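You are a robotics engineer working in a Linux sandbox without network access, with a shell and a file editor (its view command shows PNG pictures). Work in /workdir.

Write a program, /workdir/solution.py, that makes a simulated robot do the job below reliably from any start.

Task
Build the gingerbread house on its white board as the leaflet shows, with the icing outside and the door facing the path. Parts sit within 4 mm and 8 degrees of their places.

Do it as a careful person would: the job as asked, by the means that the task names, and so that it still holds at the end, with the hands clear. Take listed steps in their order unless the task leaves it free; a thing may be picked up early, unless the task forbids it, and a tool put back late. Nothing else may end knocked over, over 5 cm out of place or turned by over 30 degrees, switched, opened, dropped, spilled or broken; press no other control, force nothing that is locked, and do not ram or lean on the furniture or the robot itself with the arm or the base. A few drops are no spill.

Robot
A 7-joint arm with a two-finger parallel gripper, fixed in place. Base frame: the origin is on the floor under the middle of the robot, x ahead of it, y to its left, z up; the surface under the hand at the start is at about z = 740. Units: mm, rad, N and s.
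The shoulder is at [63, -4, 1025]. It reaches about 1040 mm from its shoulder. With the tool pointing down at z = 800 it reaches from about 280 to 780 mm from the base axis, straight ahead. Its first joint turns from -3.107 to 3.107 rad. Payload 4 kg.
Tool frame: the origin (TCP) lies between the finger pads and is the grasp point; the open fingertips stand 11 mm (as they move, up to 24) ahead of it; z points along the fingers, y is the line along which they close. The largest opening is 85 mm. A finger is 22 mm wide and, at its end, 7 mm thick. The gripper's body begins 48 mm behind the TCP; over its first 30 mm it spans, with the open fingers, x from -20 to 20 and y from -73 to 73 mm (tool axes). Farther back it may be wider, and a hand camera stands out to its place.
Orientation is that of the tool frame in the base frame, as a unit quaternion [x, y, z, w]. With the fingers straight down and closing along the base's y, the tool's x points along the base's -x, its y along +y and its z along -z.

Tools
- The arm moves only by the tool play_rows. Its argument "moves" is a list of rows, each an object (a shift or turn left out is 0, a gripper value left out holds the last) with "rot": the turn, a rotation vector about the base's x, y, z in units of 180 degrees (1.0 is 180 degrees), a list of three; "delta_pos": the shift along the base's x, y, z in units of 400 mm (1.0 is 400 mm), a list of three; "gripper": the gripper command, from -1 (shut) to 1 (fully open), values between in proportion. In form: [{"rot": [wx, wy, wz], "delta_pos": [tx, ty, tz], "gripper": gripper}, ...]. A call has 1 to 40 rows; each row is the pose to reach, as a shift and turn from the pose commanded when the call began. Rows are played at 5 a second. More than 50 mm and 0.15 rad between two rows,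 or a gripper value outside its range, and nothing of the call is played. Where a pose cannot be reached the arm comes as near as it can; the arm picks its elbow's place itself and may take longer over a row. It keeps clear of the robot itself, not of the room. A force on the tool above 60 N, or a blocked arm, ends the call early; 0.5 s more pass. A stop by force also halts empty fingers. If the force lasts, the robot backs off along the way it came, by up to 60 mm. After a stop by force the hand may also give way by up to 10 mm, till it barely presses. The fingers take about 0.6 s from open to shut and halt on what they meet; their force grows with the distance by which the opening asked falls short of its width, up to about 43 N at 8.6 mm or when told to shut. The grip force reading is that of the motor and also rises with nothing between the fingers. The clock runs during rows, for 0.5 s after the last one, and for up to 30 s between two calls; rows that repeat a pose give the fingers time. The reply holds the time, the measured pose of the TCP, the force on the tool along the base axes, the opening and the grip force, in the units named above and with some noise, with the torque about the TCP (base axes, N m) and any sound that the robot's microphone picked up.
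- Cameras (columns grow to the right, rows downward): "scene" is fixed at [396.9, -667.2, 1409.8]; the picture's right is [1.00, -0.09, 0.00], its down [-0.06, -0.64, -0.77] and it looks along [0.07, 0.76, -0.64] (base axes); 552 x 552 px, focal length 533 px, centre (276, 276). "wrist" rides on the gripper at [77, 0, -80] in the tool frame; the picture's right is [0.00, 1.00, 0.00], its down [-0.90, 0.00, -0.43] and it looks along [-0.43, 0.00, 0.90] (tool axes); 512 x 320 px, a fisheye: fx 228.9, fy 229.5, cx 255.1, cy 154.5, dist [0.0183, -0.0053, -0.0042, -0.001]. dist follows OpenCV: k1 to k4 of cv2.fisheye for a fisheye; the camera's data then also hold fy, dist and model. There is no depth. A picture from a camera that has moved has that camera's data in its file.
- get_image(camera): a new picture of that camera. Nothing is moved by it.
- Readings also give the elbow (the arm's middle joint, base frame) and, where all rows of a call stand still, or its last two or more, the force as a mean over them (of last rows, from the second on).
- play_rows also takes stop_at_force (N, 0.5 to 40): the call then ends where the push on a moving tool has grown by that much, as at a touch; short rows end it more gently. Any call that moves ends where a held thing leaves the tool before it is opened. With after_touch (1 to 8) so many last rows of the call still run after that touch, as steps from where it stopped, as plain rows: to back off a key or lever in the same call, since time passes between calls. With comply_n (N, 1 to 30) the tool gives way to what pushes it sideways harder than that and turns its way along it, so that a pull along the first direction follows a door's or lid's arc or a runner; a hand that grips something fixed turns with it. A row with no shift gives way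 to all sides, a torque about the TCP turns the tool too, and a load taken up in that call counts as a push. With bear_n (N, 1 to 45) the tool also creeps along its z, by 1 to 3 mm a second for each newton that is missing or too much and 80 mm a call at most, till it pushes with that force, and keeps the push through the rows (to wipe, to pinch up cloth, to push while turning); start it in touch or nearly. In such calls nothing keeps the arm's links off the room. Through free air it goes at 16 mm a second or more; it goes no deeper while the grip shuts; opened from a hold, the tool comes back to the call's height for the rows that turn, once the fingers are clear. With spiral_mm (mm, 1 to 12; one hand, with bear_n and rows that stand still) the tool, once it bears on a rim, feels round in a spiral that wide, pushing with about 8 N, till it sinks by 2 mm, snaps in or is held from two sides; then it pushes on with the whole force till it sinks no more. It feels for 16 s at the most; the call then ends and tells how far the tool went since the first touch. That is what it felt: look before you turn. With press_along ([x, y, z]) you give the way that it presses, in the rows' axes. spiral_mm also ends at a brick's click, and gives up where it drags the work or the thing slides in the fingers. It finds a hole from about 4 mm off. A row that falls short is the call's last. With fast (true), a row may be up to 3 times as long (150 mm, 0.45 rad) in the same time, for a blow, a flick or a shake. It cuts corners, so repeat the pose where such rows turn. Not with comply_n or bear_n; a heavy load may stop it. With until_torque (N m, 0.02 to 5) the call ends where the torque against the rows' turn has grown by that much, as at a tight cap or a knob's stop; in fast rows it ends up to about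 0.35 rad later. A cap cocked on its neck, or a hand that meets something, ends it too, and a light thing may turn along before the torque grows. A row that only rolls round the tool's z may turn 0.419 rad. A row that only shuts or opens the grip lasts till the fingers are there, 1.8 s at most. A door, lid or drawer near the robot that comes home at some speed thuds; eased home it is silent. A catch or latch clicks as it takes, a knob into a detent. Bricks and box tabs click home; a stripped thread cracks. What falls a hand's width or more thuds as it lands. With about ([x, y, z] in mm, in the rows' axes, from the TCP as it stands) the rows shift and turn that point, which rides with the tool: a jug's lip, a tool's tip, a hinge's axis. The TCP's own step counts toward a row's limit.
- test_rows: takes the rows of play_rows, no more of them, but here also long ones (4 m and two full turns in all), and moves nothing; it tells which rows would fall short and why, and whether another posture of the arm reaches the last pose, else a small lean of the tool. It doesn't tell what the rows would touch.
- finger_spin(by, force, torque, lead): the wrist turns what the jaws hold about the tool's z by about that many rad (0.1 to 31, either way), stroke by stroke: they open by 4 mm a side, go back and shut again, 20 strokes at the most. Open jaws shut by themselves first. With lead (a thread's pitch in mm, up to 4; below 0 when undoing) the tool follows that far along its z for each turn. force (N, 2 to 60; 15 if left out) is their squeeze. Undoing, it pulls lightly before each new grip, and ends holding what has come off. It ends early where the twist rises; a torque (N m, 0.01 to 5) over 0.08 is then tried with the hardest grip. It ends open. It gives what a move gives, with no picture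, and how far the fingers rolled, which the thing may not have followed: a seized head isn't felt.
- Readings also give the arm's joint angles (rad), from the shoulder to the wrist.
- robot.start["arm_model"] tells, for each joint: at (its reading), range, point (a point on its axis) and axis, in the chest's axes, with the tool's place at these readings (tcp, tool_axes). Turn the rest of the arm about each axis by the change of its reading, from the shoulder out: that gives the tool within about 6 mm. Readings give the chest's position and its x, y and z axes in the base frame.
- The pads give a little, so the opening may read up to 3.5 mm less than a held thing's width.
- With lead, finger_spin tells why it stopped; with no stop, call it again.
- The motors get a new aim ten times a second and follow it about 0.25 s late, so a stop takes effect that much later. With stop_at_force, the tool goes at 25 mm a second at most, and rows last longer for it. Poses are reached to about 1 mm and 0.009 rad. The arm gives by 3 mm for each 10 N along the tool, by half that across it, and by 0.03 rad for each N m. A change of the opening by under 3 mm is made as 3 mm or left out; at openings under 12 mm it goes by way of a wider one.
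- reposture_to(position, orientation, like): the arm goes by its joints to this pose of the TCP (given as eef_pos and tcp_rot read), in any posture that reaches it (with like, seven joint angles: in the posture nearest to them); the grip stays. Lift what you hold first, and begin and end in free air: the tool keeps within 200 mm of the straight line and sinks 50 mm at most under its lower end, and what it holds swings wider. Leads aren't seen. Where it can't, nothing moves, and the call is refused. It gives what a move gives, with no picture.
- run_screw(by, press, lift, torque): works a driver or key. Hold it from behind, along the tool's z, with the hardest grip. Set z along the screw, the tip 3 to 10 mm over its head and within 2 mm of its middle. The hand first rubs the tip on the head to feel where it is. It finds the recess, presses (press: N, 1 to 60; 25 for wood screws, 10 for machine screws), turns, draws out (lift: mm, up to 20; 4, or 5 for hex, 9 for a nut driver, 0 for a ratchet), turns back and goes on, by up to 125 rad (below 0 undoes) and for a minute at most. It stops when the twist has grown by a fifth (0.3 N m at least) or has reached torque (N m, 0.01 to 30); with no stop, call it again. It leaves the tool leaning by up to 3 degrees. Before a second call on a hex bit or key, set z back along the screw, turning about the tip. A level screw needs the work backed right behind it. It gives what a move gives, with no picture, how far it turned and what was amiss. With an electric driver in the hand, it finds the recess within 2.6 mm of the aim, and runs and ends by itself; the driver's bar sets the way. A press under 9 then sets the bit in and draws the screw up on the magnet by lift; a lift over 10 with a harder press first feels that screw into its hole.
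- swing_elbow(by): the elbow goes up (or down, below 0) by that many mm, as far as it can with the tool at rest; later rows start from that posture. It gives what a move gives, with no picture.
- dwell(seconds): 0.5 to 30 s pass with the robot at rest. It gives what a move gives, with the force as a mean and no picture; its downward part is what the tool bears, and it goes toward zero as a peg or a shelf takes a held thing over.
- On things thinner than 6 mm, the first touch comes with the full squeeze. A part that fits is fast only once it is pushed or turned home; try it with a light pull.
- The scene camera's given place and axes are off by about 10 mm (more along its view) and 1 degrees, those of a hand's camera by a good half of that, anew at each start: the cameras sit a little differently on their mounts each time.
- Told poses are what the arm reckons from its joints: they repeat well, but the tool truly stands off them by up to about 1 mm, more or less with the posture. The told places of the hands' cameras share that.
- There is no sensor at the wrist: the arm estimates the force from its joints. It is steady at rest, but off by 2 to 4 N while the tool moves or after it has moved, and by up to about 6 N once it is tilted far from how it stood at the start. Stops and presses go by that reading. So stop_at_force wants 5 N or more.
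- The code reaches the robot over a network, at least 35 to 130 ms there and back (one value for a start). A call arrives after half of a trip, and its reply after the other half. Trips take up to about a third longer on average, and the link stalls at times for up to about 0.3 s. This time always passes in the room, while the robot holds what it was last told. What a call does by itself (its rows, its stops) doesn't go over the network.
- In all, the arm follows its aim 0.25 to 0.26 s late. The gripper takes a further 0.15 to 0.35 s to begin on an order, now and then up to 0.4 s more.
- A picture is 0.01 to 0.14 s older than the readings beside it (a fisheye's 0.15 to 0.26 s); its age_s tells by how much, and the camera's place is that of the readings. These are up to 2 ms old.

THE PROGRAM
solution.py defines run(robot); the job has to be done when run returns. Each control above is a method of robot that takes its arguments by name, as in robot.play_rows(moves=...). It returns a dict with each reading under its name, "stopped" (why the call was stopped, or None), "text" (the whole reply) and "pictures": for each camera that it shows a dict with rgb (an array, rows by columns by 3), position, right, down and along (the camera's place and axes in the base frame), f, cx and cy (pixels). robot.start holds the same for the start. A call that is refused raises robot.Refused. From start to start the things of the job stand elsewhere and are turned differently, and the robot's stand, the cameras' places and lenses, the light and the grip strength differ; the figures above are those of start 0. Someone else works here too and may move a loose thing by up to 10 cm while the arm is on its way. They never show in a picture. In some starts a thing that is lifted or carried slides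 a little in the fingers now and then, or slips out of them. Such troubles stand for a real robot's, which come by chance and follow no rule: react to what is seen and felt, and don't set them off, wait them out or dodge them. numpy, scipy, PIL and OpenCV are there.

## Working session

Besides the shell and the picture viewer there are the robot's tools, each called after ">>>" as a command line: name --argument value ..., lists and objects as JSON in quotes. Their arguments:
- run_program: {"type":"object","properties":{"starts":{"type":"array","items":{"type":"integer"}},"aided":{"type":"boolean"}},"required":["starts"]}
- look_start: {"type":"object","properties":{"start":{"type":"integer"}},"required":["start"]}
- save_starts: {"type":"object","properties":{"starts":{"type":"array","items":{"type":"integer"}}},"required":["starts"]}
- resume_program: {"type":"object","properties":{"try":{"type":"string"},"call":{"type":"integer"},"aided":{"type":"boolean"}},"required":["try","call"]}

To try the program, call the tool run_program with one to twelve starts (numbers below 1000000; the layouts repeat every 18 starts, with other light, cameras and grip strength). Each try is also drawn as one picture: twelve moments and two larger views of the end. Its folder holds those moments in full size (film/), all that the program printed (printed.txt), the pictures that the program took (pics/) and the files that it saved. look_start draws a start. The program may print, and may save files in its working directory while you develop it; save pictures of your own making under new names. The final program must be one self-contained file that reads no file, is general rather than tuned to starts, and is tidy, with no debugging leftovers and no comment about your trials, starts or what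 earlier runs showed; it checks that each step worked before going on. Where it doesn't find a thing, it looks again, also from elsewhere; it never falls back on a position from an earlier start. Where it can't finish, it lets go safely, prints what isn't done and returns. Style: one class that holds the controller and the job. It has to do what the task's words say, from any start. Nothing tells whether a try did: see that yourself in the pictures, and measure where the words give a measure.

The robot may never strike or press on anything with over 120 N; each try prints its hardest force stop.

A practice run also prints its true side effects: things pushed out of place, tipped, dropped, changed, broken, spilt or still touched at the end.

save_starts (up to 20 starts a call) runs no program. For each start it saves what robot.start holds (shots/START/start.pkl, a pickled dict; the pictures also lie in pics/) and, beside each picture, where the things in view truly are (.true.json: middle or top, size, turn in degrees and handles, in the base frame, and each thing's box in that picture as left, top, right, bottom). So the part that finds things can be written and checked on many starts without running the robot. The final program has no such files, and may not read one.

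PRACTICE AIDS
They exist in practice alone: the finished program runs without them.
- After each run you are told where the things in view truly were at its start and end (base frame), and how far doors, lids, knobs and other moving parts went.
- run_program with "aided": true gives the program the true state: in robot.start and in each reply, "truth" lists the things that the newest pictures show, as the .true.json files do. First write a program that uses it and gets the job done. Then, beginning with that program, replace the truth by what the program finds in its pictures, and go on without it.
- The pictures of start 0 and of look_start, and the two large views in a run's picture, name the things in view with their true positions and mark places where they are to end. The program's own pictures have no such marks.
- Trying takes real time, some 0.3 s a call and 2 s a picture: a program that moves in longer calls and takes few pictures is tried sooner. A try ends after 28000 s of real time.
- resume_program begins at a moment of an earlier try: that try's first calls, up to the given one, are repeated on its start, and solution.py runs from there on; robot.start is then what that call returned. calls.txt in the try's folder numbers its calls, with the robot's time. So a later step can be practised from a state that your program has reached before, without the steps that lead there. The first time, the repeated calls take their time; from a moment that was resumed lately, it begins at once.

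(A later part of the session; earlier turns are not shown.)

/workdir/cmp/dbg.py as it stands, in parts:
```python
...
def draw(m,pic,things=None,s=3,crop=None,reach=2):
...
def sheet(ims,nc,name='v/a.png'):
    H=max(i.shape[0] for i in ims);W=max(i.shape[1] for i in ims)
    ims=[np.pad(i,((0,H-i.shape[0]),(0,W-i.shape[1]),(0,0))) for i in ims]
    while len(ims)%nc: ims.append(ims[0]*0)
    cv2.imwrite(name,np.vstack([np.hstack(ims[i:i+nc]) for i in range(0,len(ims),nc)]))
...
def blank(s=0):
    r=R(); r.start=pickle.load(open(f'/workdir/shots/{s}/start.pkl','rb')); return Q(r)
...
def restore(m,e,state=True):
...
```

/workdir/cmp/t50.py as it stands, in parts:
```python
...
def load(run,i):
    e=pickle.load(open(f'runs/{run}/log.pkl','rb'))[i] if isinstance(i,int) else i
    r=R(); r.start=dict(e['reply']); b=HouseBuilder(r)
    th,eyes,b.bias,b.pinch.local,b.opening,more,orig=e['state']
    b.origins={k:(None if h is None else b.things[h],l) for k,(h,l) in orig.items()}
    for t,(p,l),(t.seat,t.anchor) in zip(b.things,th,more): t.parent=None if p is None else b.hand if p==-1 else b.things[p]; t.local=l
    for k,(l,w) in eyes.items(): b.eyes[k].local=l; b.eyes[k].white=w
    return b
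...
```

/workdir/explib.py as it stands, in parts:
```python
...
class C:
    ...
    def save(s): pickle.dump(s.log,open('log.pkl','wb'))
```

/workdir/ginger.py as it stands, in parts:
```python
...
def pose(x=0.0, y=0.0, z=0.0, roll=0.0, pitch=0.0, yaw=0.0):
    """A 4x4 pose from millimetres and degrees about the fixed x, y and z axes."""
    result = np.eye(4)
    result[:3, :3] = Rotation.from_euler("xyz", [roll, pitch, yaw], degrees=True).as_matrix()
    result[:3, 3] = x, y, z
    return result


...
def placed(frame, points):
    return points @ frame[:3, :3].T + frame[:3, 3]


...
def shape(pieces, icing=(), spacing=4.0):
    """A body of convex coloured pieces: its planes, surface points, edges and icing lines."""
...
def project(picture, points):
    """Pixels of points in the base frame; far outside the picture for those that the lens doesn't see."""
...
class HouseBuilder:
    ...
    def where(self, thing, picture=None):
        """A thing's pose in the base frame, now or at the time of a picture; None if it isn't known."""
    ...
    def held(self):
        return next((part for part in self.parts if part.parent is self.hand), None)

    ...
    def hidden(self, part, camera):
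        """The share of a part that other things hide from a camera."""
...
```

```bash
cd /workdir && grep -v "^   side\|iced" runs/052_start33/dev.txt | cut -c1-190 | tail -90
```

```text
#66 c335 t=616 grip wrist real=355 q=[ 1.1  1.2  1.2  1.  -0.9  1.6 -2.3]
#67 c337 t=617 take wrist real=357 q=[ 1.1  1.2  1.2  0.9 -0.9  1.6 -2.3]
   choose tree [0.08 0.07 0.52 0.49 0.32 0.13] True [ 2.55  0.54 -9.44 -0.85  0.36  0.  ]
#69 c341 t=628 approach wrist real=371 q=[ 0.2  0.9  0.9  0.7 -0.8  1.6  0.3]
   choose roof [0.04 0.1  0.07] False [-2.12  1.08 -5.22 -0.24  9.64  0.03]
   track board 0.41 0.43 [-1.82 -1.27 -0.75 -0.01 -0.01 -0.43]
   choose tree [0.24 0.24 0.24 0.18 0.18 0.19] False [ 0.48 -0.22  0.4  -0.1  -0.08 -0.15]
#71 c344 t=639 find wrist real=386 q=[ 0.8  0.8  0.7  1.  -0.2  1.5  1.7]
   search board 0.70 0.50 [653.5  -10.91 762.2   -0.05   0.06  -3.53]
   choose roof [0.14 0.17 0.2 ] False [ 3.43 -0.6  11.69 -0.42  6.18 -0.07]
   track board 0.70 0.61 [-0.74 -1.03 -0.37 -0.08  0.04 -0.42]
#72 c346 t=653 approach wrist real=408 q=[ 0.2  0.9  1.   0.7 -0.8  1.6  0.3]
   choose roof [0.06 0.25 0.18] False [-4.07  1.5  -7.34  0.13 14.52  0.13]
   track board 0.42 0.47 [-1.04 -0.51 -0.57  0.08 -0.02  0.08]
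   choose tree [0.23 0.24 0.25 0.2  0.18 0.21] False [-0.39  0.03 -4.05 -0.3  -2.12 -0.39]
#74 c349 t=664 find wrist real=421 q=[ 0.8  0.8  0.8  1.  -0.2  1.5  1.7]
   search board 0.69 0.50 [653.64 -10.46 762.2   -0.04   0.06  -3.47]
   choose roof [0.1  0.18 0.19] False [ 0.93 -0.19 10.8  -1.62  5.56 -0.05]
   track board 0.69 0.61 [ 0.12  0.4  -0.08  0.01  0.    0.07]
#75 c351 t=678 approach wrist real=442 q=[ 0.2  0.9  0.9  0.7 -0.8  1.6  0.3]
   choose roof [0.12 0.1  0.17] False [ 0.16  0.85  3.33  0.21  0.02 -0.19]
   track board 0.39 0.40 [-1.27 -0.75  0.02  0.07 -0.06  0.05]
   choose tree [0.28 0.28 0.23 0.19 0.15 0.22] False [ 0.48  0.02  0.54  0.57  0.02 -0.07]
#77 c354 t=688 find wrist real=456 q=[ 0.8  0.8  0.8  1.  -0.2  1.5  1.7]
   search board 0.71 0.49 [653.7  -10.84 761.89  -0.06   0.07  -3.5 ]
   choose roof [0.12 0.2  0.21] False [ 2.43 -0.5  10.74 -1.7   5.89  0.02]
   track board 0.71 0.59 [ 0.08 -0.35 -0.27 -0.01  0.01 -0.04]
#78 c356 t=703 approach wrist real=479 q=[ 0.2  0.9  1.   0.7 -0.8  1.6  0.3]
   choose roof [0.1  0.05 0.17] False [ 0.7   0.67  3.01  0.03  0.97 -0.25]
   track board 0.39 0.44 [-1.06 -0.58  0.3   0.07 -0.06  0.08]
   choose tree [0.27 0.26 0.25 0.19 0.25 0.21] False [ 0.3   0.    0.14  0.73 -0.13 -0.04]
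#80 c359 t=714 find wrist real=495 q=[ 0.8  0.8  0.8  1.  -0.3  1.5  1.7]
   search board 0.69 0.49 [653.55 -10.65 761.96  -0.06   0.04  -3.46]
   choose roof [0.13 0.19 0.21] False [ 2.55 -0.44 11.03 -1.16  5.86 -0.11]
   track board 0.69 0.60 [-0.17  0.14  0.03  0.   -0.03  0.04]
#81 c362 t=735 approach wrist real=524 q=[ 1.   1.1  1.3  0.5 -1.   2.  -2.5]
   track rack 0.71 0.84 [ 0.16 -2.25  2.01  0.12  0.02 -0.25]
   choose tree [0.33 0.27 0.44 0.15 0.21 0.19] False [-2.35  0.49 -6.82 -1.29 -1.77 -0.11]
#83 c365 t=738 approach wrist real=530 q=[ 1.1  1.2  1.3  0.9 -1.   1.7 -2.3]
   track rack 0.69 0.87 [-0.21  1.48 -2.14 -0.02 -0.01  0.21]
   choose tree [0.64] False [ 0.21  1.56  0.12  0.23 -0.13  0.61]
#85 c369 t=742 put wrist real=535 q=[ 1.1  1.2  1.3  0.9 -1.   1.7 -2.3]
   track rack 0.86 0.92 [ 0.26  0.48 -0.25 -0.06  0.03  0.25]
   choose tree [0.55 0.5  0.32 0.05 0.18 0.25] False [ 0.12  1.23 -0.13 -0.22 -0.18  0.31]
   entry tree [-1.03  0.24 14.87 -0.19  0.18 -0.42]
   sunk tree [-0.19 -0.98 -0.75 -0.14  0.02 -0.16] [-0.9 -1.5  0.7]
#87 c375 t=751 release wrist real=545 q=[ 1.1  1.2  1.3  0.9 -1.   1.7 -2.3]
   track rack 0.72 0.63 [-0.82 -0.51  0.58 -0.01 -0.02 -0.3 ]
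   choose tree [nan] False [-0.04  0.54 -0.    0.53 -0.01  0.01]
   present tree 0.30 0.39 [-0.13  0.17  0.01  0.09 -0.02  0.04]
#89 c379 t=757 recover wrist real=550 q=[ 1.4  0.7  1.5  1.8 -1.   1.3 -1.7]
   track rack 0.82 0.61 [ 0.78  0.33 -0.1   0.12 -0.07 -0.  ]
   choose tree [nan] False [-0.04  0.47  0.    0.76 -0.01  0.01]
   present tree 0.27 0.39 [-0.    0.1   0.    0.46 -0.    0.04]
#91 c383 t=767 rummage wrist real=557 q=[ 1.   1.   1.   0.9 -0.8  1.6 -0.7]
#92 c386 t=779 rummage wrist real=565 q=[ 1.3  0.9  0.6  0.9 -0.2  1.5  1.5]
   track tray 0.00 0.00 [-0.    0.   -0.97  0.04  0.01  0.  ]
   track rack 0.97 0.96 [-1.36  1.07 -0.07 -0.15  0.    0.01]
   track board 0.76 0.58 [-0.55 -4.32 -1.19  0.08  0.02 -2.25]
   tumbled tree None 1.85 0.68 [535.07 371.06 761.42  89.58   2.16  13.8 ]
#94 c389 t=802 rummage wrist real=597 q=[1.2 0.3 0.4 1.8 0.  0.8 2.5]
#95 c392 t=813 rummage wrist real=605 q=[ 0.9  1.   0.8  0.7 -0.6  1.6  0.3]
   track tray 0.63 0.53 [ 2.8  -1.24 -0.95  0.04 -0.   -3.92]
   track rack 0.87 0.84 [ 1.59 -0.    0.48  0.15  0.04  0.15]
   choose roof [0.15 0.47 0.23] True [ -0.75   0.87 -13.19   0.32   0.29  -0.  ]
   track board 0.48 0.61 [ 1.14 -0.65 -0.34 -0.01 -0.06  1.5 ]
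   tumbled tree None 1.86 0.67 [533.47 370.7  761.99  92.41  -2.21  13.24]
#97 c395 t=845 rummage wrist real=650 q=[ 0.8  0.9  0.8  0.9 -0.3  1.6  1.4]
#98 c398 t=857 rummage wrist real=658 q=[ 0.1  1.   1.1  0.9 -1.   1.8 -0.7]
   track tray 0.46 0.39 [-7.46 -0.24 -0.47  0.01  0.01  4.  ]
   track rack 0.99 0.83 [-1.33 -0.95 -2.06 -0.07  0.02 -0.29]
   choose roof [0.09 0.08 0.07] False [ 0.01  1.17 -0.64  0.25  0.67  0.33]
   track board 0.60 0.67 [0.4  4.25 0.79 0.03 0.01 2.35]
   tumbled tree None 1.54 0.54 [ 617.29   92.23  827.99 -174.41  -25.75 -119.64]
#100 c401 t=891 rummage wrist real=714 q=[-0.4  1.   1.2  1.  -1.1  1.8 -0.9]
#101 c404 t=904 rummage wrist real=722 q=[ 0.   0.9  0.8  1.  -0.6  1.5  1.4]
   track tray 0.62 0.83 [-2.24  1.09  1.42 -0.09  0.05  3.99]
   track rack 0.00 0.00 [-0.   -0.   -0.6  -0.01  0.01 -0.  ]
   choose roof [nan] False [ 0.47  2.06 -0.23 -1.18 -0.11 -0.66]
   track board 0.81 0.71 [-0.43 -1.15 -0.14 -0.1   0.06 -0.07]
   tumbled tree None 1.28 0.37 [ 745.   -126.23  751.8    79.86  -37.73  -77.77]
#103 c407 t=940 rummage wrist real=781 q=[ 1.2  0.9  0.7  0.8 -0.3  1.6  1.6]
#104 c410 t=954 rummage wrist real=792 q=[ 0.6  1.   1.   0.8 -1.   1.8 -1. ]
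   track tray 0.00 0.00 [ 0.    0.   -1.2   0.1  -0.04 -0.  ]
   track rack 0.84 0.89 [3.81 3.92 3.8  0.05 0.07 0.51]
   track board 0.60 0.04 [-1.04  0.3  -0.79  0.05 -0.12 -0.44]
   tumbled tree None 1.69 0.65 [533.61 371.4  760.9   89.07   1.37  12.34]
Stopped: the tree has fallen and is nowhere to be seen.
Not done: tree, stick, stick.
#106 c413 t=977 run scene real=828 q=[ 0.5  1.   1.   0.7 -1.   1.9 -1.1]
```

```bash
cd /workdir && cat sh.py && cat t69.py && ls runs/052_start33/pics | tail -22 && grep -n "iced" runs/052_start33/dev.txt | head
```

```text
import sys,glob
from PIL import Image,ImageDraw
def sheet(files,out,cols,w=512):
    ims=[]
    for f in files:
        im=Image.open(f).convert('RGB')
        if im.height>400: im=im.crop((20,90,532,410))
        im=im.resize((w,int(im.height*w/im.width))); ImageDraw.Draw(im).text((4,4),f.split('/')[1][4:]+' '+f.split('/')[-1],fill=(255,255,0)); ims.append(im)
    rows=[ims[i:i+cols] for i in range(0,len(ims),cols)]
    S=Image.new('RGB',(w*cols,sum(max(i.height for i in r) for r in rows))); y=0
    for r in rows:
        for k,i in enumerate(r): S.paste(i,(k*w,y))
        y+=max(i.height for i in r)
    S.save(out)
def pics(run,cam='wrist'): return sorted(glob.glob(f'runs/{run}/pics/*_{cam}.png'))
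from dbg import *
import time,os
def prep(d,gi,b):
    g=d['groups'][gi]; restore(b,g[-1]); part=b.things[d['k']]
    pics=[restore(b,e,False) for e in g]; part.parent=part.local=None; part.tumbled=True
    if g[-1]['camera']=='scene':
        eye=b.eyes['scene']
        for spread,reaches in (([2,2,2,.1,.1,.1],(3,2)),([10,10,15,1,1,1],(24,14,8,4,2,2))):
            if b.fit(pics[-1:],[(eye,spread)],reaches)[0]>.62: break
            eye.local=np.eye(4)
        else: pics.pop()
    return part,pics
def err(part,T,true):
    if true is None: return 'nolabel'
    c=part.shape.centre; d=np.linalg.norm(placed(T,c)-placed(true,c)); a=np.degrees(np.linalg.norm(offset(true,T)[3:]))
    if part.name=='stick': a=np.degrees(np.arccos(min(T[:3,2]@true[:3,2],1)))
    return ('ok ' if d<5 and a<8 else 'DIFF ')+'%.0f %.0f'%(d,a)
if __name__=='__main__':
  for i in eval(sys.argv[1]):
    if not os.path.exists(f'fallen/{i}.pkl'): continue
    d=pickle.load(open(f'fallen/{i}.pkl','rb')); b=blank(0); out={}
    b.say=lambda *w:out.__setitem__(w[0],w); t=time.time()
    part,pics=prep(d,0,b); sure=b.search_tumbled(pics,part,d['spot']); _,_,_,merit,share,T=out['tumbled']
    part.local=None; tr=[b.traces(p,part) for p in pics]
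    cov=[cv2.remap(m,project(p,placed(T,part.shape.tinted))[None].astype(np.float32),None,1).mean() for m,p in zip(tr,pics)]
    print(i,part.name[:6],'SURE' if sure else 'no','%.2f %.2f'%(merit,share),np.round(cov,1),err(part,T,d['true']),p6(T).round().astype(int) if 'ok' not in err(part,T,d['true']) else '','%.0fs'%(time.time()-t),flush=True)
428_scene.json
428_scene.png
430_wrist.json
430_wrist.png
433_wrist.json
433_wrist.png
434_scene.json
434_scene.png
436_wrist.json
436_wrist.png
440_wrist.json
440_wrist.png
441_scene.json
441_scene.png
443_wrist.json
443_wrist.png
447_wrist.json
447_wrist.png
448_scene.json
448_scene.png
450_scene.json
450_scene.png
250:   iced tree [ 535.07  371.06  761.42  -89.58   -2.16 -166.2 ] 20.69
251:   iced tree [535.07 371.06 761.42  89.58   2.16  13.8 ] 29.27
260:   iced tree [ 533.47  370.7   761.99  -92.41    2.21 -166.76] 38.02
261:   iced tree [533.47 370.7  761.99  92.41  -2.21  13.24] 54.70
270:   iced tree [ 617.29   92.23  827.99 -174.41  -25.75 -119.64] -4.19
271:   iced tree [617.29  92.23 827.99 174.41  25.75  60.36] -23.65
280:   iced tree [ 745.   -126.23  751.8    79.86  -37.73  -77.77] -30.51
281:   iced tree [ 745.   -126.23  751.8   -79.86   37.73  102.23] -36.56
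289:   iced tree [ 533.61  371.4   760.9   -89.07   -1.37 -167.66] 17.18
290:   iced tree [533.61 371.4  760.9   89.07   1.37  12.34] 40.63
```

```bash
cd /workdir && python - <<'EOF'
import pickle,numpy as np
from PIL import Image
L=pickle.load(open('runs/052_start33/log.pkl','rb'))
ims=[L[i]['data']['rgb'] for i in (83,85,87,91,92,95)]
S=Image.new('RGB',(512*3,640))
for k,i in enumerate(ims): S.paste(Image.fromarray(i),(512*(k%3),320*(k//3)))
S.save('v/a.png')
EOF
```

```text
(no output)
```

View /workdir/v/a.png

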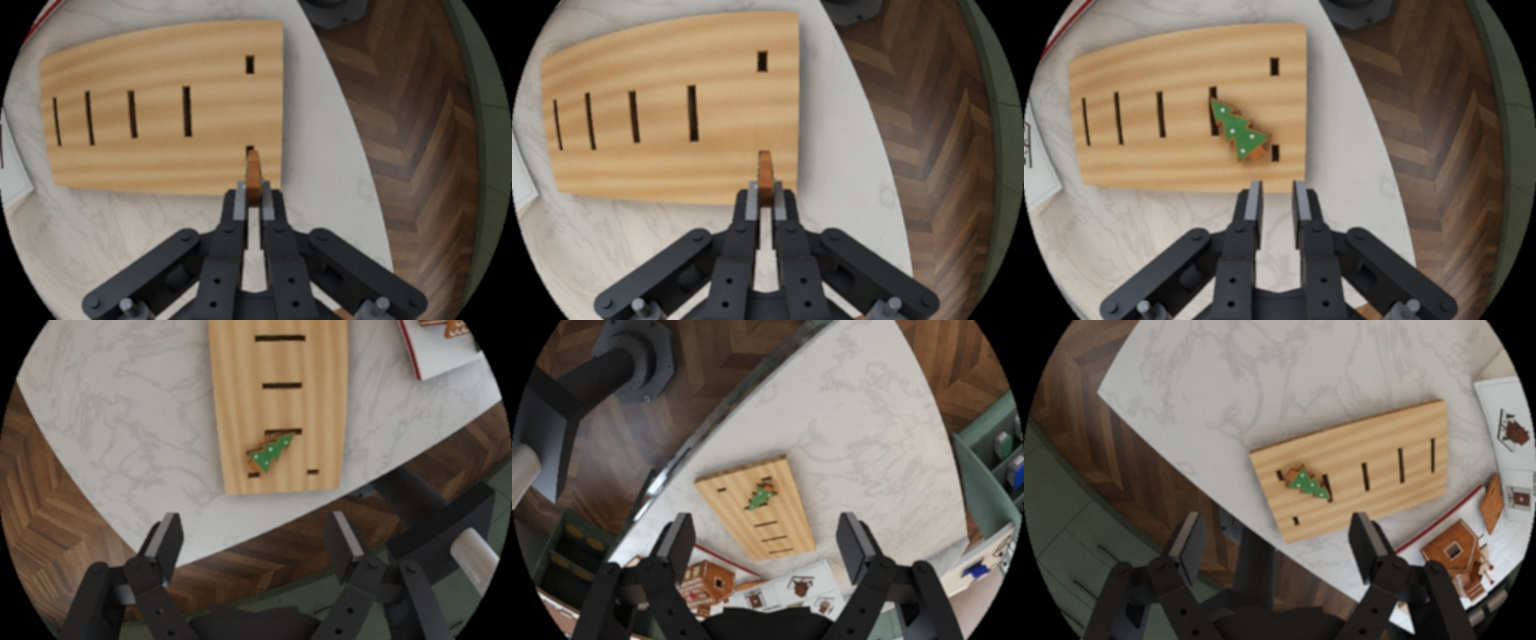

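```bash
cd /workdir && cat dbg.py && grep -v "^   side\|iced" runs/052_start33/dev.txt | cut -c1-170 | sed -n '/^#5[5-9]/,/^#69/p'
```

```text
import pickle,glob,sys
from ginger import *
import ginger
from truth import *
np.set_printoptions(suppress=True,precision=2,linewidth=200)
def p6(T): return np.r_[T[:3,3],Rotation.from_matrix(T[:3,:3]).as_euler('xyz',degrees=True)]
def o6(x): return np.r_[x[:3],np.degrees(x[3:])]
def draw(m,pic,things=None,s=3,crop=None,reach=2):
    im=np.clip(pic.rgb[...,::-1]*200,0,255).astype(np.uint8); im=cv2.resize(im,None,fx=s,fy=s,interpolation=cv2.INTER_CUBIC)
    if things is None: things=[t for t in m.things if m.where(t) is not None]
    k=m.marks(pic,things,reach) if things else None
    if k is not None:
        met=(k.merit*(np.abs(k.spot)<1)).max(1)>0.2
        for p,tr,ok in zip(k.pixels,k.trust,met):
            cv2.circle(im,tuple((((p+.5)*s-.5)*16).astype(int)),int(16*1.2),(255,0,0) if not ok else (0,255,255) if tr<1 else (0,200,0),-1,cv2.LINE_AA,4)
    if crop: im=im[int(crop[1]*s):int(crop[3]*s),int(crop[0]*s):int(crop[2]*s)]
    return im
def sheet(ims,nc,name='v/a.png'):
    H=max(i.shape[0] for i in ims);W=max(i.shape[1] for i in ims)
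    ims=[np.pad(i,((0,H-i.shape[0]),(0,W-i.shape[1]),(0,0))) for i in ims]
    while len(ims)%nc: ims.append(ims[0]*0)
    cv2.imwrite(name,np.vstack([np.hstack(ims[i:i+nc]) for i in range(0,len(ims),nc)]))
class R: pass
class Q(HouseBuilder):
    def say(s,*w):
        o=[]
        for x in w:
            if isinstance(x,SimpleNamespace): o.append(x.name)
            elif isinstance(x,np.ndarray) and x.shape==(4,4): o.append(str(p6(x)))
            elif isinstance(x,np.ndarray) and x.shape==(6,): o.append(str(o6(x)))
            elif isinstance(x,float): o.append(f'{x:.2f}')
            elif isinstance(x,list): o.append(str(np.array(x)))
            else: o.append(str(x))
        print('  ',*o)
def blank(s=0):
    r=R(); r.start=pickle.load(open(f'/workdir/shots/{s}/start.pkl','rb')); return Q(r)
def world(s,truth=True):
    m=blank(s); T=layout(s)
    if truth:
        for t in m.things:
            if t.parent is None and t.name in T: t.local=T[t.name].pop(0)
    m.p0={k:m.develop(k,v) for k,v in m.robot.start['pictures'].items()}
    return m
def load(run,start=None):
    return pickle.load(open(glob.glob(f"/workdir/runs/{run:03d}_start{start if start is not None else chr(42)}/log.pkl")[0],"rb"))
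def restore(m,e,state=True):
    m.note(e['reply'])
    th,eyes,mount=e['state'][:3]
    if state:
        for t,(p,l) in zip(m.things,th):
            t.parent=None if p is None else m.hand if p==-1 else m.things[p]; t.local=l
        for k,(l,w) in eyes.items(): m.eyes[k].local=l; m.eyes[k].white=w
    if state and len(e['state'])>5:
        m.bias=mount.copy()
        for t,(t.seat,t.anchor) in zip(m.things,e['state'][5]): pass
    elif state:
        for t in m.things: t.seat=t.anchor=t.local
    if state and len(e['state'])>3: m.pinch.local,m.opening=e['state'][3:5]
    return m.develop(e['camera'],e['data'])
def show(run,start,idx,nc=2,s=2,over=True,crop=None):
    L=load(run,start); m=blank(0); ims=[]
    for i in idx:
        p=restore(m,L[i]); ims.append(draw(m,p,None if over else [],s=s,crop=crop)); cv2.putText(ims[-1],str(i),(5,25),0,.8,(0,255,255),2)
    sheet(ims,nc)
if __name__=='__main__':
    a=sys.argv; idx=[int(x) for x in a[3].split(',')]
    show(int(a[1]),int(a[2]),idx,nc=2 if len(idx)<=4 else 3,s=2 if len(idx)<=4 else 1.25,over=len(a)<5)
#55 c311 t=585 approach wrist real=322 q=[ 1.1  1.2  1.2  0.9 -0.9  1.7 -2.3]
   track rack 0.75 0.86 [ 1.02 -0.29 -0.59  0.12 -0.02  0.02]
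   choose tree [0.3  0.29 0.38 0.05 0.31 0.32] False [-3.27  1.11 -4.22  0.34 -2.82  0.48]
#57 c315 t=589 put wrist real=328 q=[ 1.1  1.2  1.2  0.9 -0.9  1.7 -2.3]
   track rack 0.82 0.92 [-2.38  0.38  0.75 -0.16  0.   -0.45]
   choose tree [0.29 0.28 0.25 0.21 0.16 0.29] False [ -0.26   1.58 -25.04  -0.3   -1.94   0.76]
   entry tree [ 3.2  -1.08 12.9   0.25  0.08  0.09]
   sunk tree [-0.3  -0.04 -0.8  -0.19  0.3   0.12] [-1.   0.1 -0.1]
#59 c321 t=598 release wrist real=337 q=[ 1.1  1.2  1.2  0.8 -0.9  1.7 -2.3]
   track rack 0.65 0.69 [ 1.93  0.35 -0.04 -0.03  0.02  0.31]
   choose tree [nan] False [ 0.42  1.43 -0.03 -0.85  0.07  0.12]
   present tree 0.25 0.58 [ 0.42  0.39 -0.03 -1.08  0.07  0.06]
#61 c325 t=604 recover wrist real=343 q=[ 1.4  0.6  1.4  1.8 -0.9  1.2 -1.8]
   track rack 0.85 0.69 [-1.08  3.06 -1.77  0.02  0.03 -0.2 ]
   choose tree [nan] False [-0.13 -0.11  0.02 -0.76 -0.01  0.18]
   present tree 0.69 0.55 [-0.09 -0.28  0.02 -0.95 -0.    0.13]
   carry tree 18.86 [ -2.08   0.    57.82 180.   -10.    -0.  ] [749.79 -69.68 762.77   0.02   0.01  -3.1 ]
#63 c328 t=607 approach wrist real=347 q=[ 1.   1.1  1.2  0.7 -0.9  1.8 -2.4]
   track rack 0.64 0.80 [-2.2  -2.13  0.36  0.1  -0.08 -0.65]
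#64 c330 t=609 approach wrist real=349 q=[ 1.1  1.2  1.2  0.9 -0.9  1.7 -2.3]
   track rack 0.51 0.83 [ 1.86  0.98 -0.48 -0.08  0.02  0.67]
   choose tree [nan] False [ 0.03  0.28  0.01 -0.49 -0.01  0.05]
#65 c333 t=613 reach wrist real=352 q=[ 1.1  1.2  1.2  1.  -0.9  1.6 -2.3]
   track rack 0.71 0.76 [ 1.04 -1.44  1.47  0.01 -0.02  0.03]
   gripped tree 6.80 27.30 [-1.02 -1.74  0.97  0.17 -0.01  0.11]
#66 c335 t=616 grip wrist real=355 q=[ 1.1  1.2  1.2  1.  -0.9  1.6 -2.3]
#67 c337 t=617 take wrist real=357 q=[ 1.1  1.2  1.2  0.9 -0.9  1.6 -2.3]
   choose tree [0.08 0.07 0.52 0.49 0.32 0.13] True [ 2.55  0.54 -9.44 -0.85  0.36  0.  ]
#69 c341 t=628 approach wrist real=371 q=[ 0.2  0.9  0.9  0.7 -0.8  1.6  0.3]
```

```bash
cd /workdir && python - <<'EOF'
from dbg import *
L=load(52,33); m=blank(0); ims=[]
for i in (65,66,67,69,83,85):
    p=restore(m,L[i]); ims.append(draw(m,p,[t for t in m.things if t.name=='tree' and m.where(t) is not None],s=4,crop=(195,110,315,240)))
for i in (68,84,86):
    p=restore(m,L[i]); h=m.held(); c=project(p,placed(m.where(h),h.shape.centre)); 
    ims.append(draw(m,p,[h],s=8,crop=(c[0]-30,c[1]-32,c[0]+30,c[1]+33)))
sheet(ims,3)
EOF
```

```text
(no output)
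```

View /workdir/v/a.png

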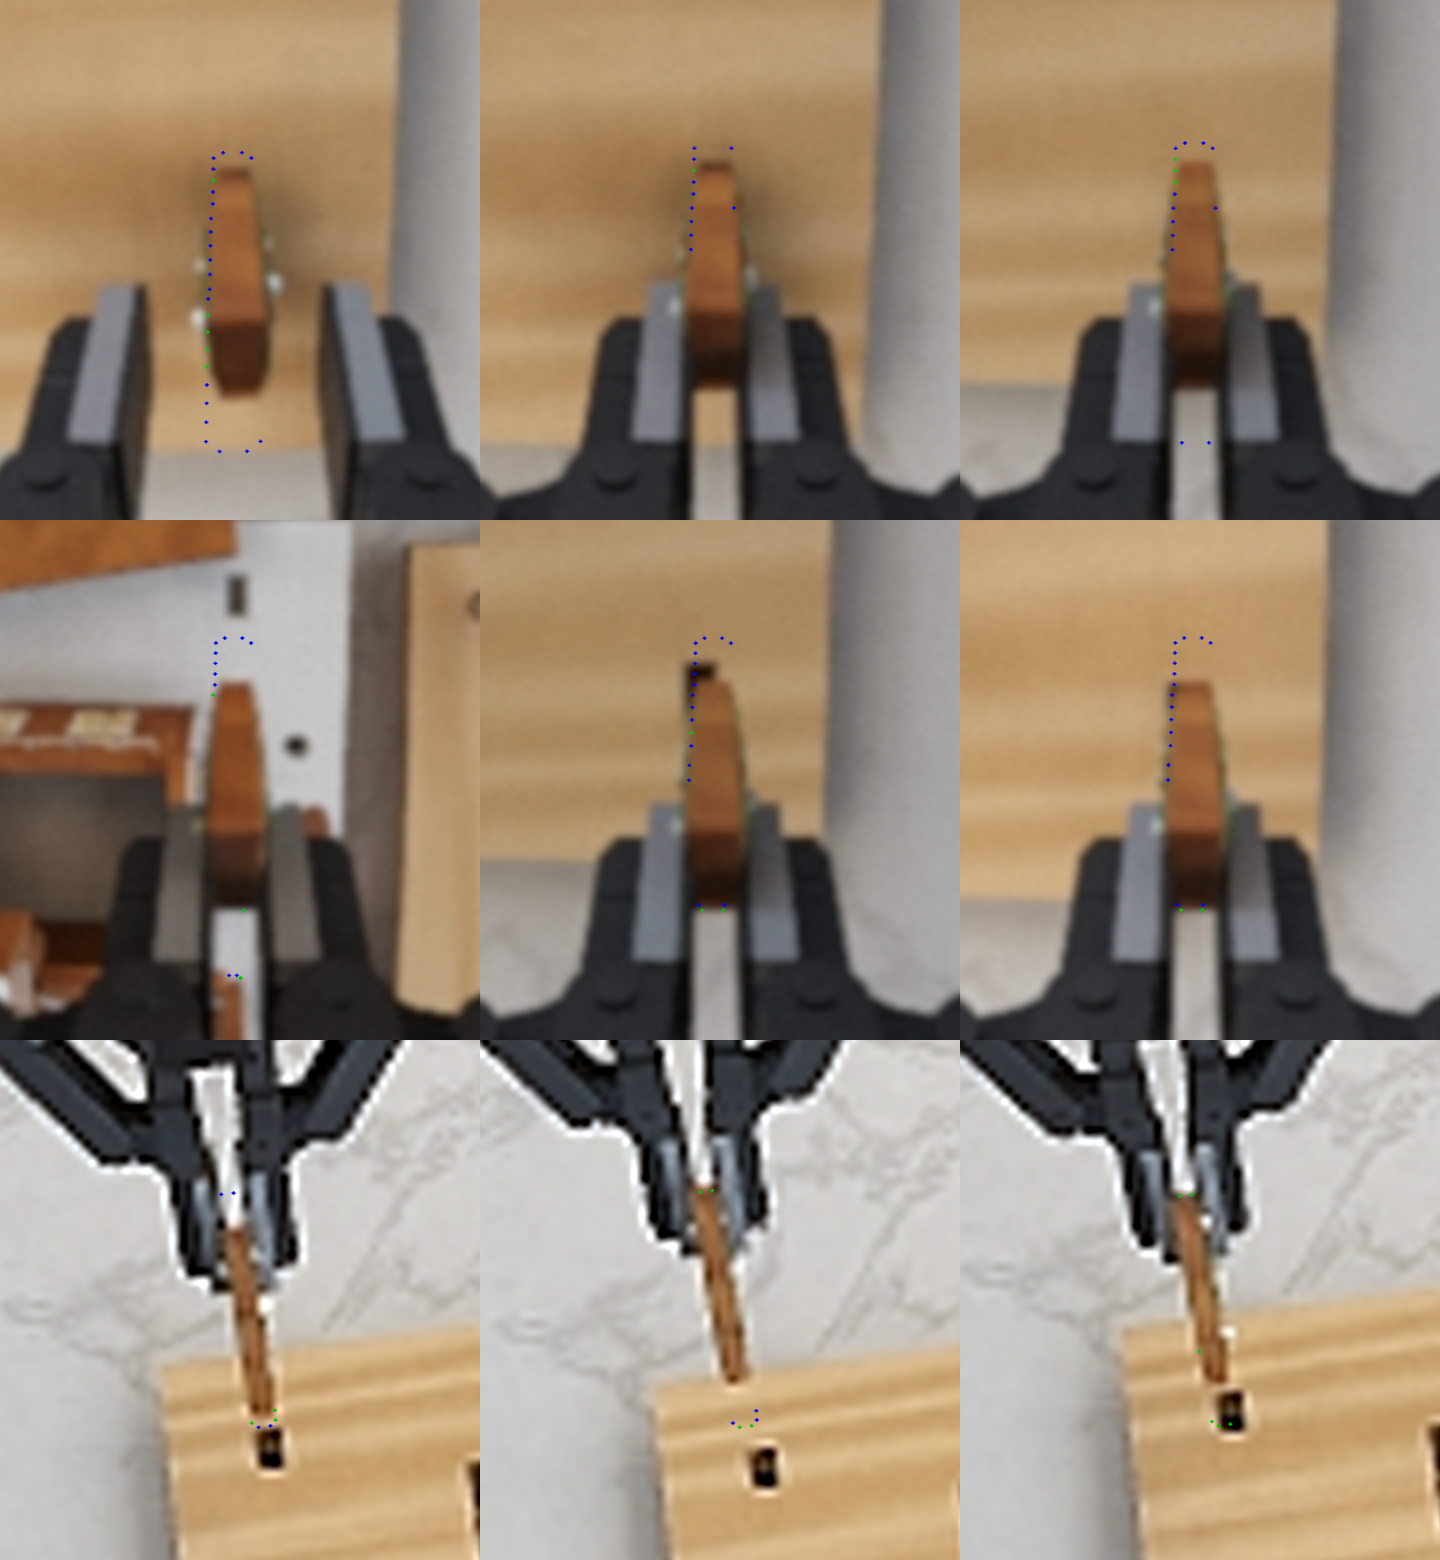

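```bash
cd /workdir && python - <<'EOF'
import json,glob,collections
c=collections.Counter()
for f in glob.glob('shots/*/pics/*scene.true.json'):
    d=json.load(open(f)); d=d if isinstance(d,list) else d.get('things',d)
    for t in d:
        c[t['name'],tuple(t['size'])]+=1
for k,v in sorted(c.items()): print(k,v)
from dbg import *
L=load(52,33); m=blank(0); ims=[]
for i,T in ((87,pose(535.07,371.06,761.42,-89.58,-2.16,-166.2)),(91,pose(535.07,371.06,761.42,-89.58,-2.16,-166.2))):
    p=restore(m,L[i]); t=m.things[9]; t=[x for x in m.things if x.name=='tree' and x.parent is not m.board][0]; t.parent=None; t.local=T
    c=project(p,placed(T,t.shape.centre)); 
    ims.append(draw(m,p,[t],s=7,crop=(c[0]-50,c[1]-50,c[0]+50,c[1]+50)))
sheet(ims,2)
EOF
```

```text
('gingerbread chimney', (36.0, 19.0, 55.0)) 18
('gingerbread door gable', (110.0, 7.0, 121.0)) 18
('gingerbread fir tree', (44.0, 7.0, 76.0)) 36
('gingerbread roof', (140.0, 88.0, 24.0)) 36
('gingerbread wall', (98.0, 7.0, 73.0)) 36
('gingerbread window gable', (110.0, 7.0, 121.0)) 18
('leaflet', (420.0, 193.0, 265.0)) 3
('peppermint stick', (17.0, 17.0, 70.0)) 36
('roof rack', (180.0, 300.0, 16.0)) 11
('slotted house board', (260.0, 200.0, 20.0)) 18
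('wall rack', (170.0, 300.0, 16.0)) 10
```

View /workdir/v/a.png

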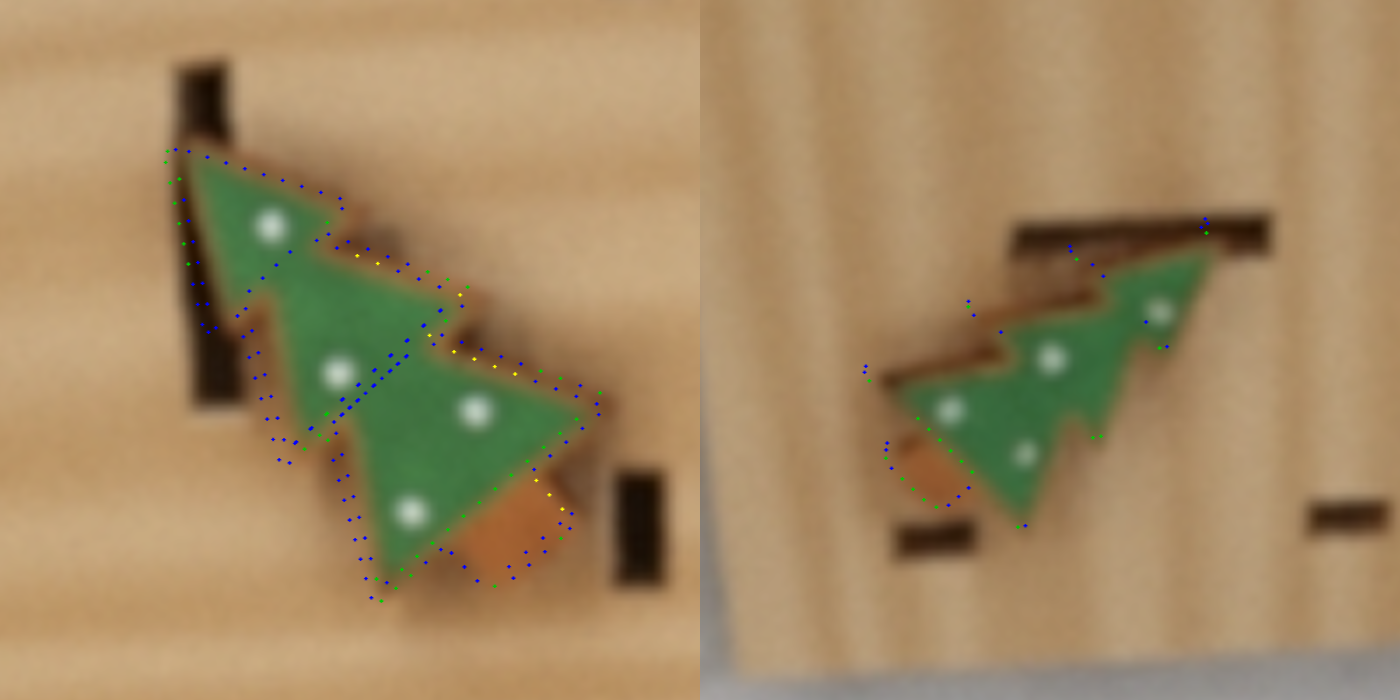

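```bash
cd /workdir && grep -v "^   side\|iced" runs/052_start33/dev.txt | cut -c1-150 | sed -n '/carry tree/,/^#57/p' | grep -v "choose roof\|search board" | head -80
```

```text
   carry tree 9.29 [  0.  -0.  58. 180.   0.  -0.] [551.78 -58.31 761.7   -0.25   0.06  -3.31]
#17 c234 t=386 approach wrist real=60 q=[ 1.2  0.8  1.2  1.4 -0.8  1.5 -2.1]
   track rack 0.91 0.71 [-0.81 -0.03  0.51 -0.07 -0.02  0.22]
#18 c236 t=388 approach wrist real=62 q=[ 1.2  0.9  1.2  1.5 -0.9  1.3 -2. ]
   track rack 0.91 0.66 [-0.73  0.13  0.02 -0.04  0.   -0.06]
   choose tree [nan] False [-0.14 -0.09  0.02 -0.2  -0.03 -0.03]
#19 c239 t=392 reach wrist real=65 q=[ 1.2  1.   1.1  1.6 -1.   1.2 -1.9]
   track rack 0.81 0.71 [ 0.21  0.04 -0.45  0.09 -0.03  0.11]
   gripped tree 6.80 28.20 [-0.27  0.67 -1.2  -0.23  0.1   0.56]
#20 c241 t=395 grip wrist real=68 q=[ 1.2  1.   1.1  1.6 -1.   1.2 -1.9]
#21 c243 t=396 take wrist real=71 q=[ 1.2  1.   1.2  1.5 -0.9  1.3 -2. ]
   choose tree [0.48 0.32 0.3  0.33 0.41 0.13] False [ 0.02  0.55  0.21  0.78 -0.37  0.31]
#23 c247 t=407 approach wrist real=85 q=[ 0.3  0.5  0.8  1.4 -0.4  1.4  0.4]
   track board 0.76 0.71 [-0.35 -1.57  0.12  0.09 -0.04 -0.07]
   choose tree [0.63] False [-0.09  0.05  0.08  0.05 -0.22  0.36]
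#25 c250 t=411 approach wrist real=91 q=[ 0.3  0.7  0.7  1.6 -0.5  1.   0.5]
   track board 0.85 0.81 [ 0.2   0.25 -0.08  0.08 -0.02  0.08]
   choose tree [0.75] False [ 0.83 -0.15  0.46  0.13 -0.32  0.68]
#27 c254 t=414 put wrist real=97 q=[ 0.3  0.7  0.7  1.7 -0.6  0.9  0.5]
   track board 0.85 0.80 [ 0.18 -0.13 -0.23  0.05 -0.02  0.  ]
   choose tree [0.77] False [ 0.2  -0.25  0.62  0.06  0.28  0.87]
   entry tree [-0.28  0.62 13.41 -0.02  0.16 -0.22]
   sunk tree [-0.15  0.3   0.36  0.04 -0.05  0.39] [-2.5  1.7  4.6]
#29 c260 t=423 release wrist real=108 q=[ 0.3  0.7  0.7  1.6 -0.5  1.   0.5]
   track board 0.84 0.73 [-0.21 -0.18 -0.31 -0.09  0.02 -0.09]
   choose window gable [nan] False [-0.36 -0.05  0.03  0.42 -0.12 -0.01]
   choose door gable [nan] False [0.25 0.27 0.08 0.36 0.03 0.17]
   choose wall [nan] False [0. 0. 0. 0. 0. 0.]
   choose wall [nan] False [-0.    0.3   0.04 -0.04  0.03 -0.11]
   choose tree [nan] False [-0.09 -0.05  0.09 -0.01 -0.05  0.16]
   choose chimney [0.82] False [-0.38  0.36  0.1   0.45  0.67 -1.79]
   present tree 0.89 0.83 [-0.41  0.15  0.05  0.05 -0.06  0.04]
   carry tree 18.88 [ -2.08   0.    57.82 180.   -10.    -0.  ] [748.3  -71.45 761.    -0.12  -0.01  -3.39]
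#31 c265 t=437 approach wrist real=119 q=[ 1.   1.1  1.1  0.7 -0.8  1.8 -2.4]
   track rack 0.62 0.71 [-1.82 -1.05  0.2   0.04 -0.03 -0.57]
#32 c267 t=439 approach wrist real=121 q=[ 1.1  1.2  1.1  0.9 -0.8  1.6 -2.3]
   track rack 0.59 0.70 [ 2.    0.7  -0.5  -0.04  0.02  0.55]
   choose tree [nan] False [ 0.45 -0.15 -0.05 -0.3   0.08 -0.07]
#33 c270 t=443 reach wrist real=124 q=[ 1.1  1.2  1.1  1.  -0.9  1.5 -2.3]
   track rack 0.73 0.75 [ 0.66  0.05  1.28 -0.17 -0.01  0.14]
   gripped tree 6.80 27.40 [-1.05 -0.19  1.88 -0.08 -0.04  0.18]
#34 c272 t=445 grip wrist real=127 q=[ 1.1  1.2  1.1  1.  -0.9  1.5 -2.3]
#35 c274 t=447 take wrist real=130 q=[ 1.1  1.2  1.1  0.9 -0.8  1.6 -2.3]
   choose tree [0.77] False [-1.63  0.22  0.15 -0.41  0.2  -0.07]
#37 c278 t=458 approach wrist real=145 q=[ 0.1  0.9  0.8  0.7 -0.7  1.5  0.3]
   track board 0.41 0.44 [-1.4   0.19  0.93  0.17  0.01 -0.15]
   choose tree [0.78] False [-1.81 -0.89 -0.72  0.23 -0.01  1.82]
#39 c281 t=465 find wrist real=155 q=[ 0.3  0.9  0.7  0.7 -0.5  1.7  1.2]
   track board 0.45 0.56 [-0.01 -0.64  1.22  0.07  0.04  0.15]
#40 c283 t=475 find wrist real=172 q=[ 1.1  0.5  0.6  1.1 -0.   1.6  1.6]
   track board 0.67 0.48 [ 1.2  -2.29 -0.6   0.13 -0.    0.51]
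#41 c286 t=490 approach wrist real=194 q=[ 0.1  0.9  0.9  0.7 -0.7  1.5  0.3]
   track board 0.42 0.44 [-2.23  2.33  1.37  0.04 -0.01 -0.67]
   choose tree [0.65] False [-0.67 -2.67 -1.97  0.82 -1.53  1.8 ]
#43 c289 t=498 find wrist real=204 q=[ 0.3  0.9  0.6  0.8 -0.5  1.6  1.4]
   track board 0.50 0.56 [-0.95  2.18  2.42 -0.01  0.02 -0.37]
#44 c291 t=508 find wrist real=220 q=[ 1.1  0.5  0.6  1.1 -0.   1.6  1.6]
   track board 0.66 0.46 [ 0.36 -0.13 -0.11 -0.    0.03  0.13]
#45 c294 t=523 approach wrist real=241 q=[ 0.1  0.9  0.8  0.6 -0.7  1.5  0.3]
   track board 0.42 0.44 [-2.49  2.89  1.66  0.04 -0.02 -0.7 ]
   choose tree [0.53 0.59 0.62 0.6  0.27 0.41] True [ 3.58 -0.44 -7.57 -0.03  0.68  0.41]
#47 c297 t=533 find wrist real=254 q=[ 0.7  0.7  0.7  1.  -0.2  1.5  1.6]
   choose chimney [0.   0.02 0.23 0.27] False [-0.04 -0.66 16.48  2.09 -2.18  0.72]
   track board 0.65 0.52 [-1.18  3.22  2.76  0.   -0.01 -0.77]
#48 c299 t=548 approach wrist real=274 q=[ 0.2  0.9  0.9  0.7 -0.7  1.5  0.3]
   track board 0.42 0.43 [-0.84 -0.77 -0.72  0.02 -0.03  0.06]
   choose tree [0.62] True [-1.45  0.9   2.72  0.86  0.36 -1.65]
#50 c302 t=558 find wrist real=286 q=[ 0.7  0.7  0.7  1.  -0.2  1.5  1.6]
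   choose chimney [0.05  nan 0.37 0.27] False [-0.    0.56 10.85 -0.97 -3.09  1.28]
   track board 0.66 0.52 [ 0.76  0.57 -0.12  0.02  0.    0.42]
#51 c305 t=579 approach wrist real=313 q=[ 0.9  1.1  1.2  0.4 -0.9  2.  -2.5]
   track rack 0.71 0.88 [-1.88 -4.09  2.78  0.23 -0.   -0.51]
   choose tree [0.15 0.22 0.27 0.13 0.19 0.15] False [-3.18  0.09 -5.96 -0.24 -0.62 -0.07]
#53 c308 t=582 approach wrist real=318 q=[ 1.1  1.2  1.2  0.9 -0.9  1.7 -2.3]
   track rack 0.77 0.91 [ 1.59  1.68 -2.1  -0.07  0.03  0.6 ]
   choose tree [0.19 0.39 0.37 0.04 0.3  0.44] True [  0.08   2.1  -25.62  -0.23  -0.74   0.61]
#55 c311 t=585 approach wrist real=322 q=[ 1.1  1.2  1.2  0.9 -0.9  1.7 -2.3]
   track rack 0.75 0.86 [ 1.02 -0.29 -0.59  0.12 -0.02  0.02]
   choose tree [0.3  0.29 0.38 0.05 0.31 0.32] False [-3.27  1.11 -4.22  0.34 -2.82  0.48]
#57 c315 t=589 put wrist real=328 q=[ 1.1  1.2  1.2  0.9 -0.9  1.7 -2.3]
```

```bash
cd /workdir && python - <<'EOF'
from dbg import *
m=blank(0); got={1:[],-1:[]}
for r,s in ((52,33),(45,33),(45,9),(49,107)):
    try: L=load(r,s)
    except Exception as e: print(r,s,e); continue
    for i,e in enumerate(L):
        if e['camera']!='wrist': continue
        th=e['state'][0]
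        for t,(p,l) in zip(m.things,th): t.parent=None if p is None else m.hand if p==-1 else m.things[p]; t.local=l
        for t in m.things:
            if t.name=='tree' and t.parent in (m.rack,m.board) and m.where(t) is not None:
                c=placed(np.linalg.inv(m.where(t)),np.array(e['data']['position']))-[0,0,30]
                got[int(np.sign(c[1]))].append((abs(c[1])/np.linalg.norm(c)**2,r,s,i,t.number))
ims=[]
for side in (1,-1):
    n=0
    for q,r,s,i,k in sorted(got[side],reverse=True)[:30]:
        L=load(r,s); p=restore(m,L[i]); t=m.things[k]; c=project(p,placed(m.where(t),t.shape.centre))
        if not(50<c[0]<460 and 50<c[1]<230) or m.hidden(t,p.told)>.2: continue
        print(side,r,s,i,k); ims.append(draw(m,p,[],s=4,crop=(c[0]-45,c[1]-45,c[0]+45,c[1]+45))); n+=1
        if n==3: break
sheet(ims,3)
EOF
```

```text
1 45 33 37 8
1 45 33 36 8
1 45 9 36 8
-1 52 33 100 9
-1 49 107 17 8
-1 49 107 17 9
```

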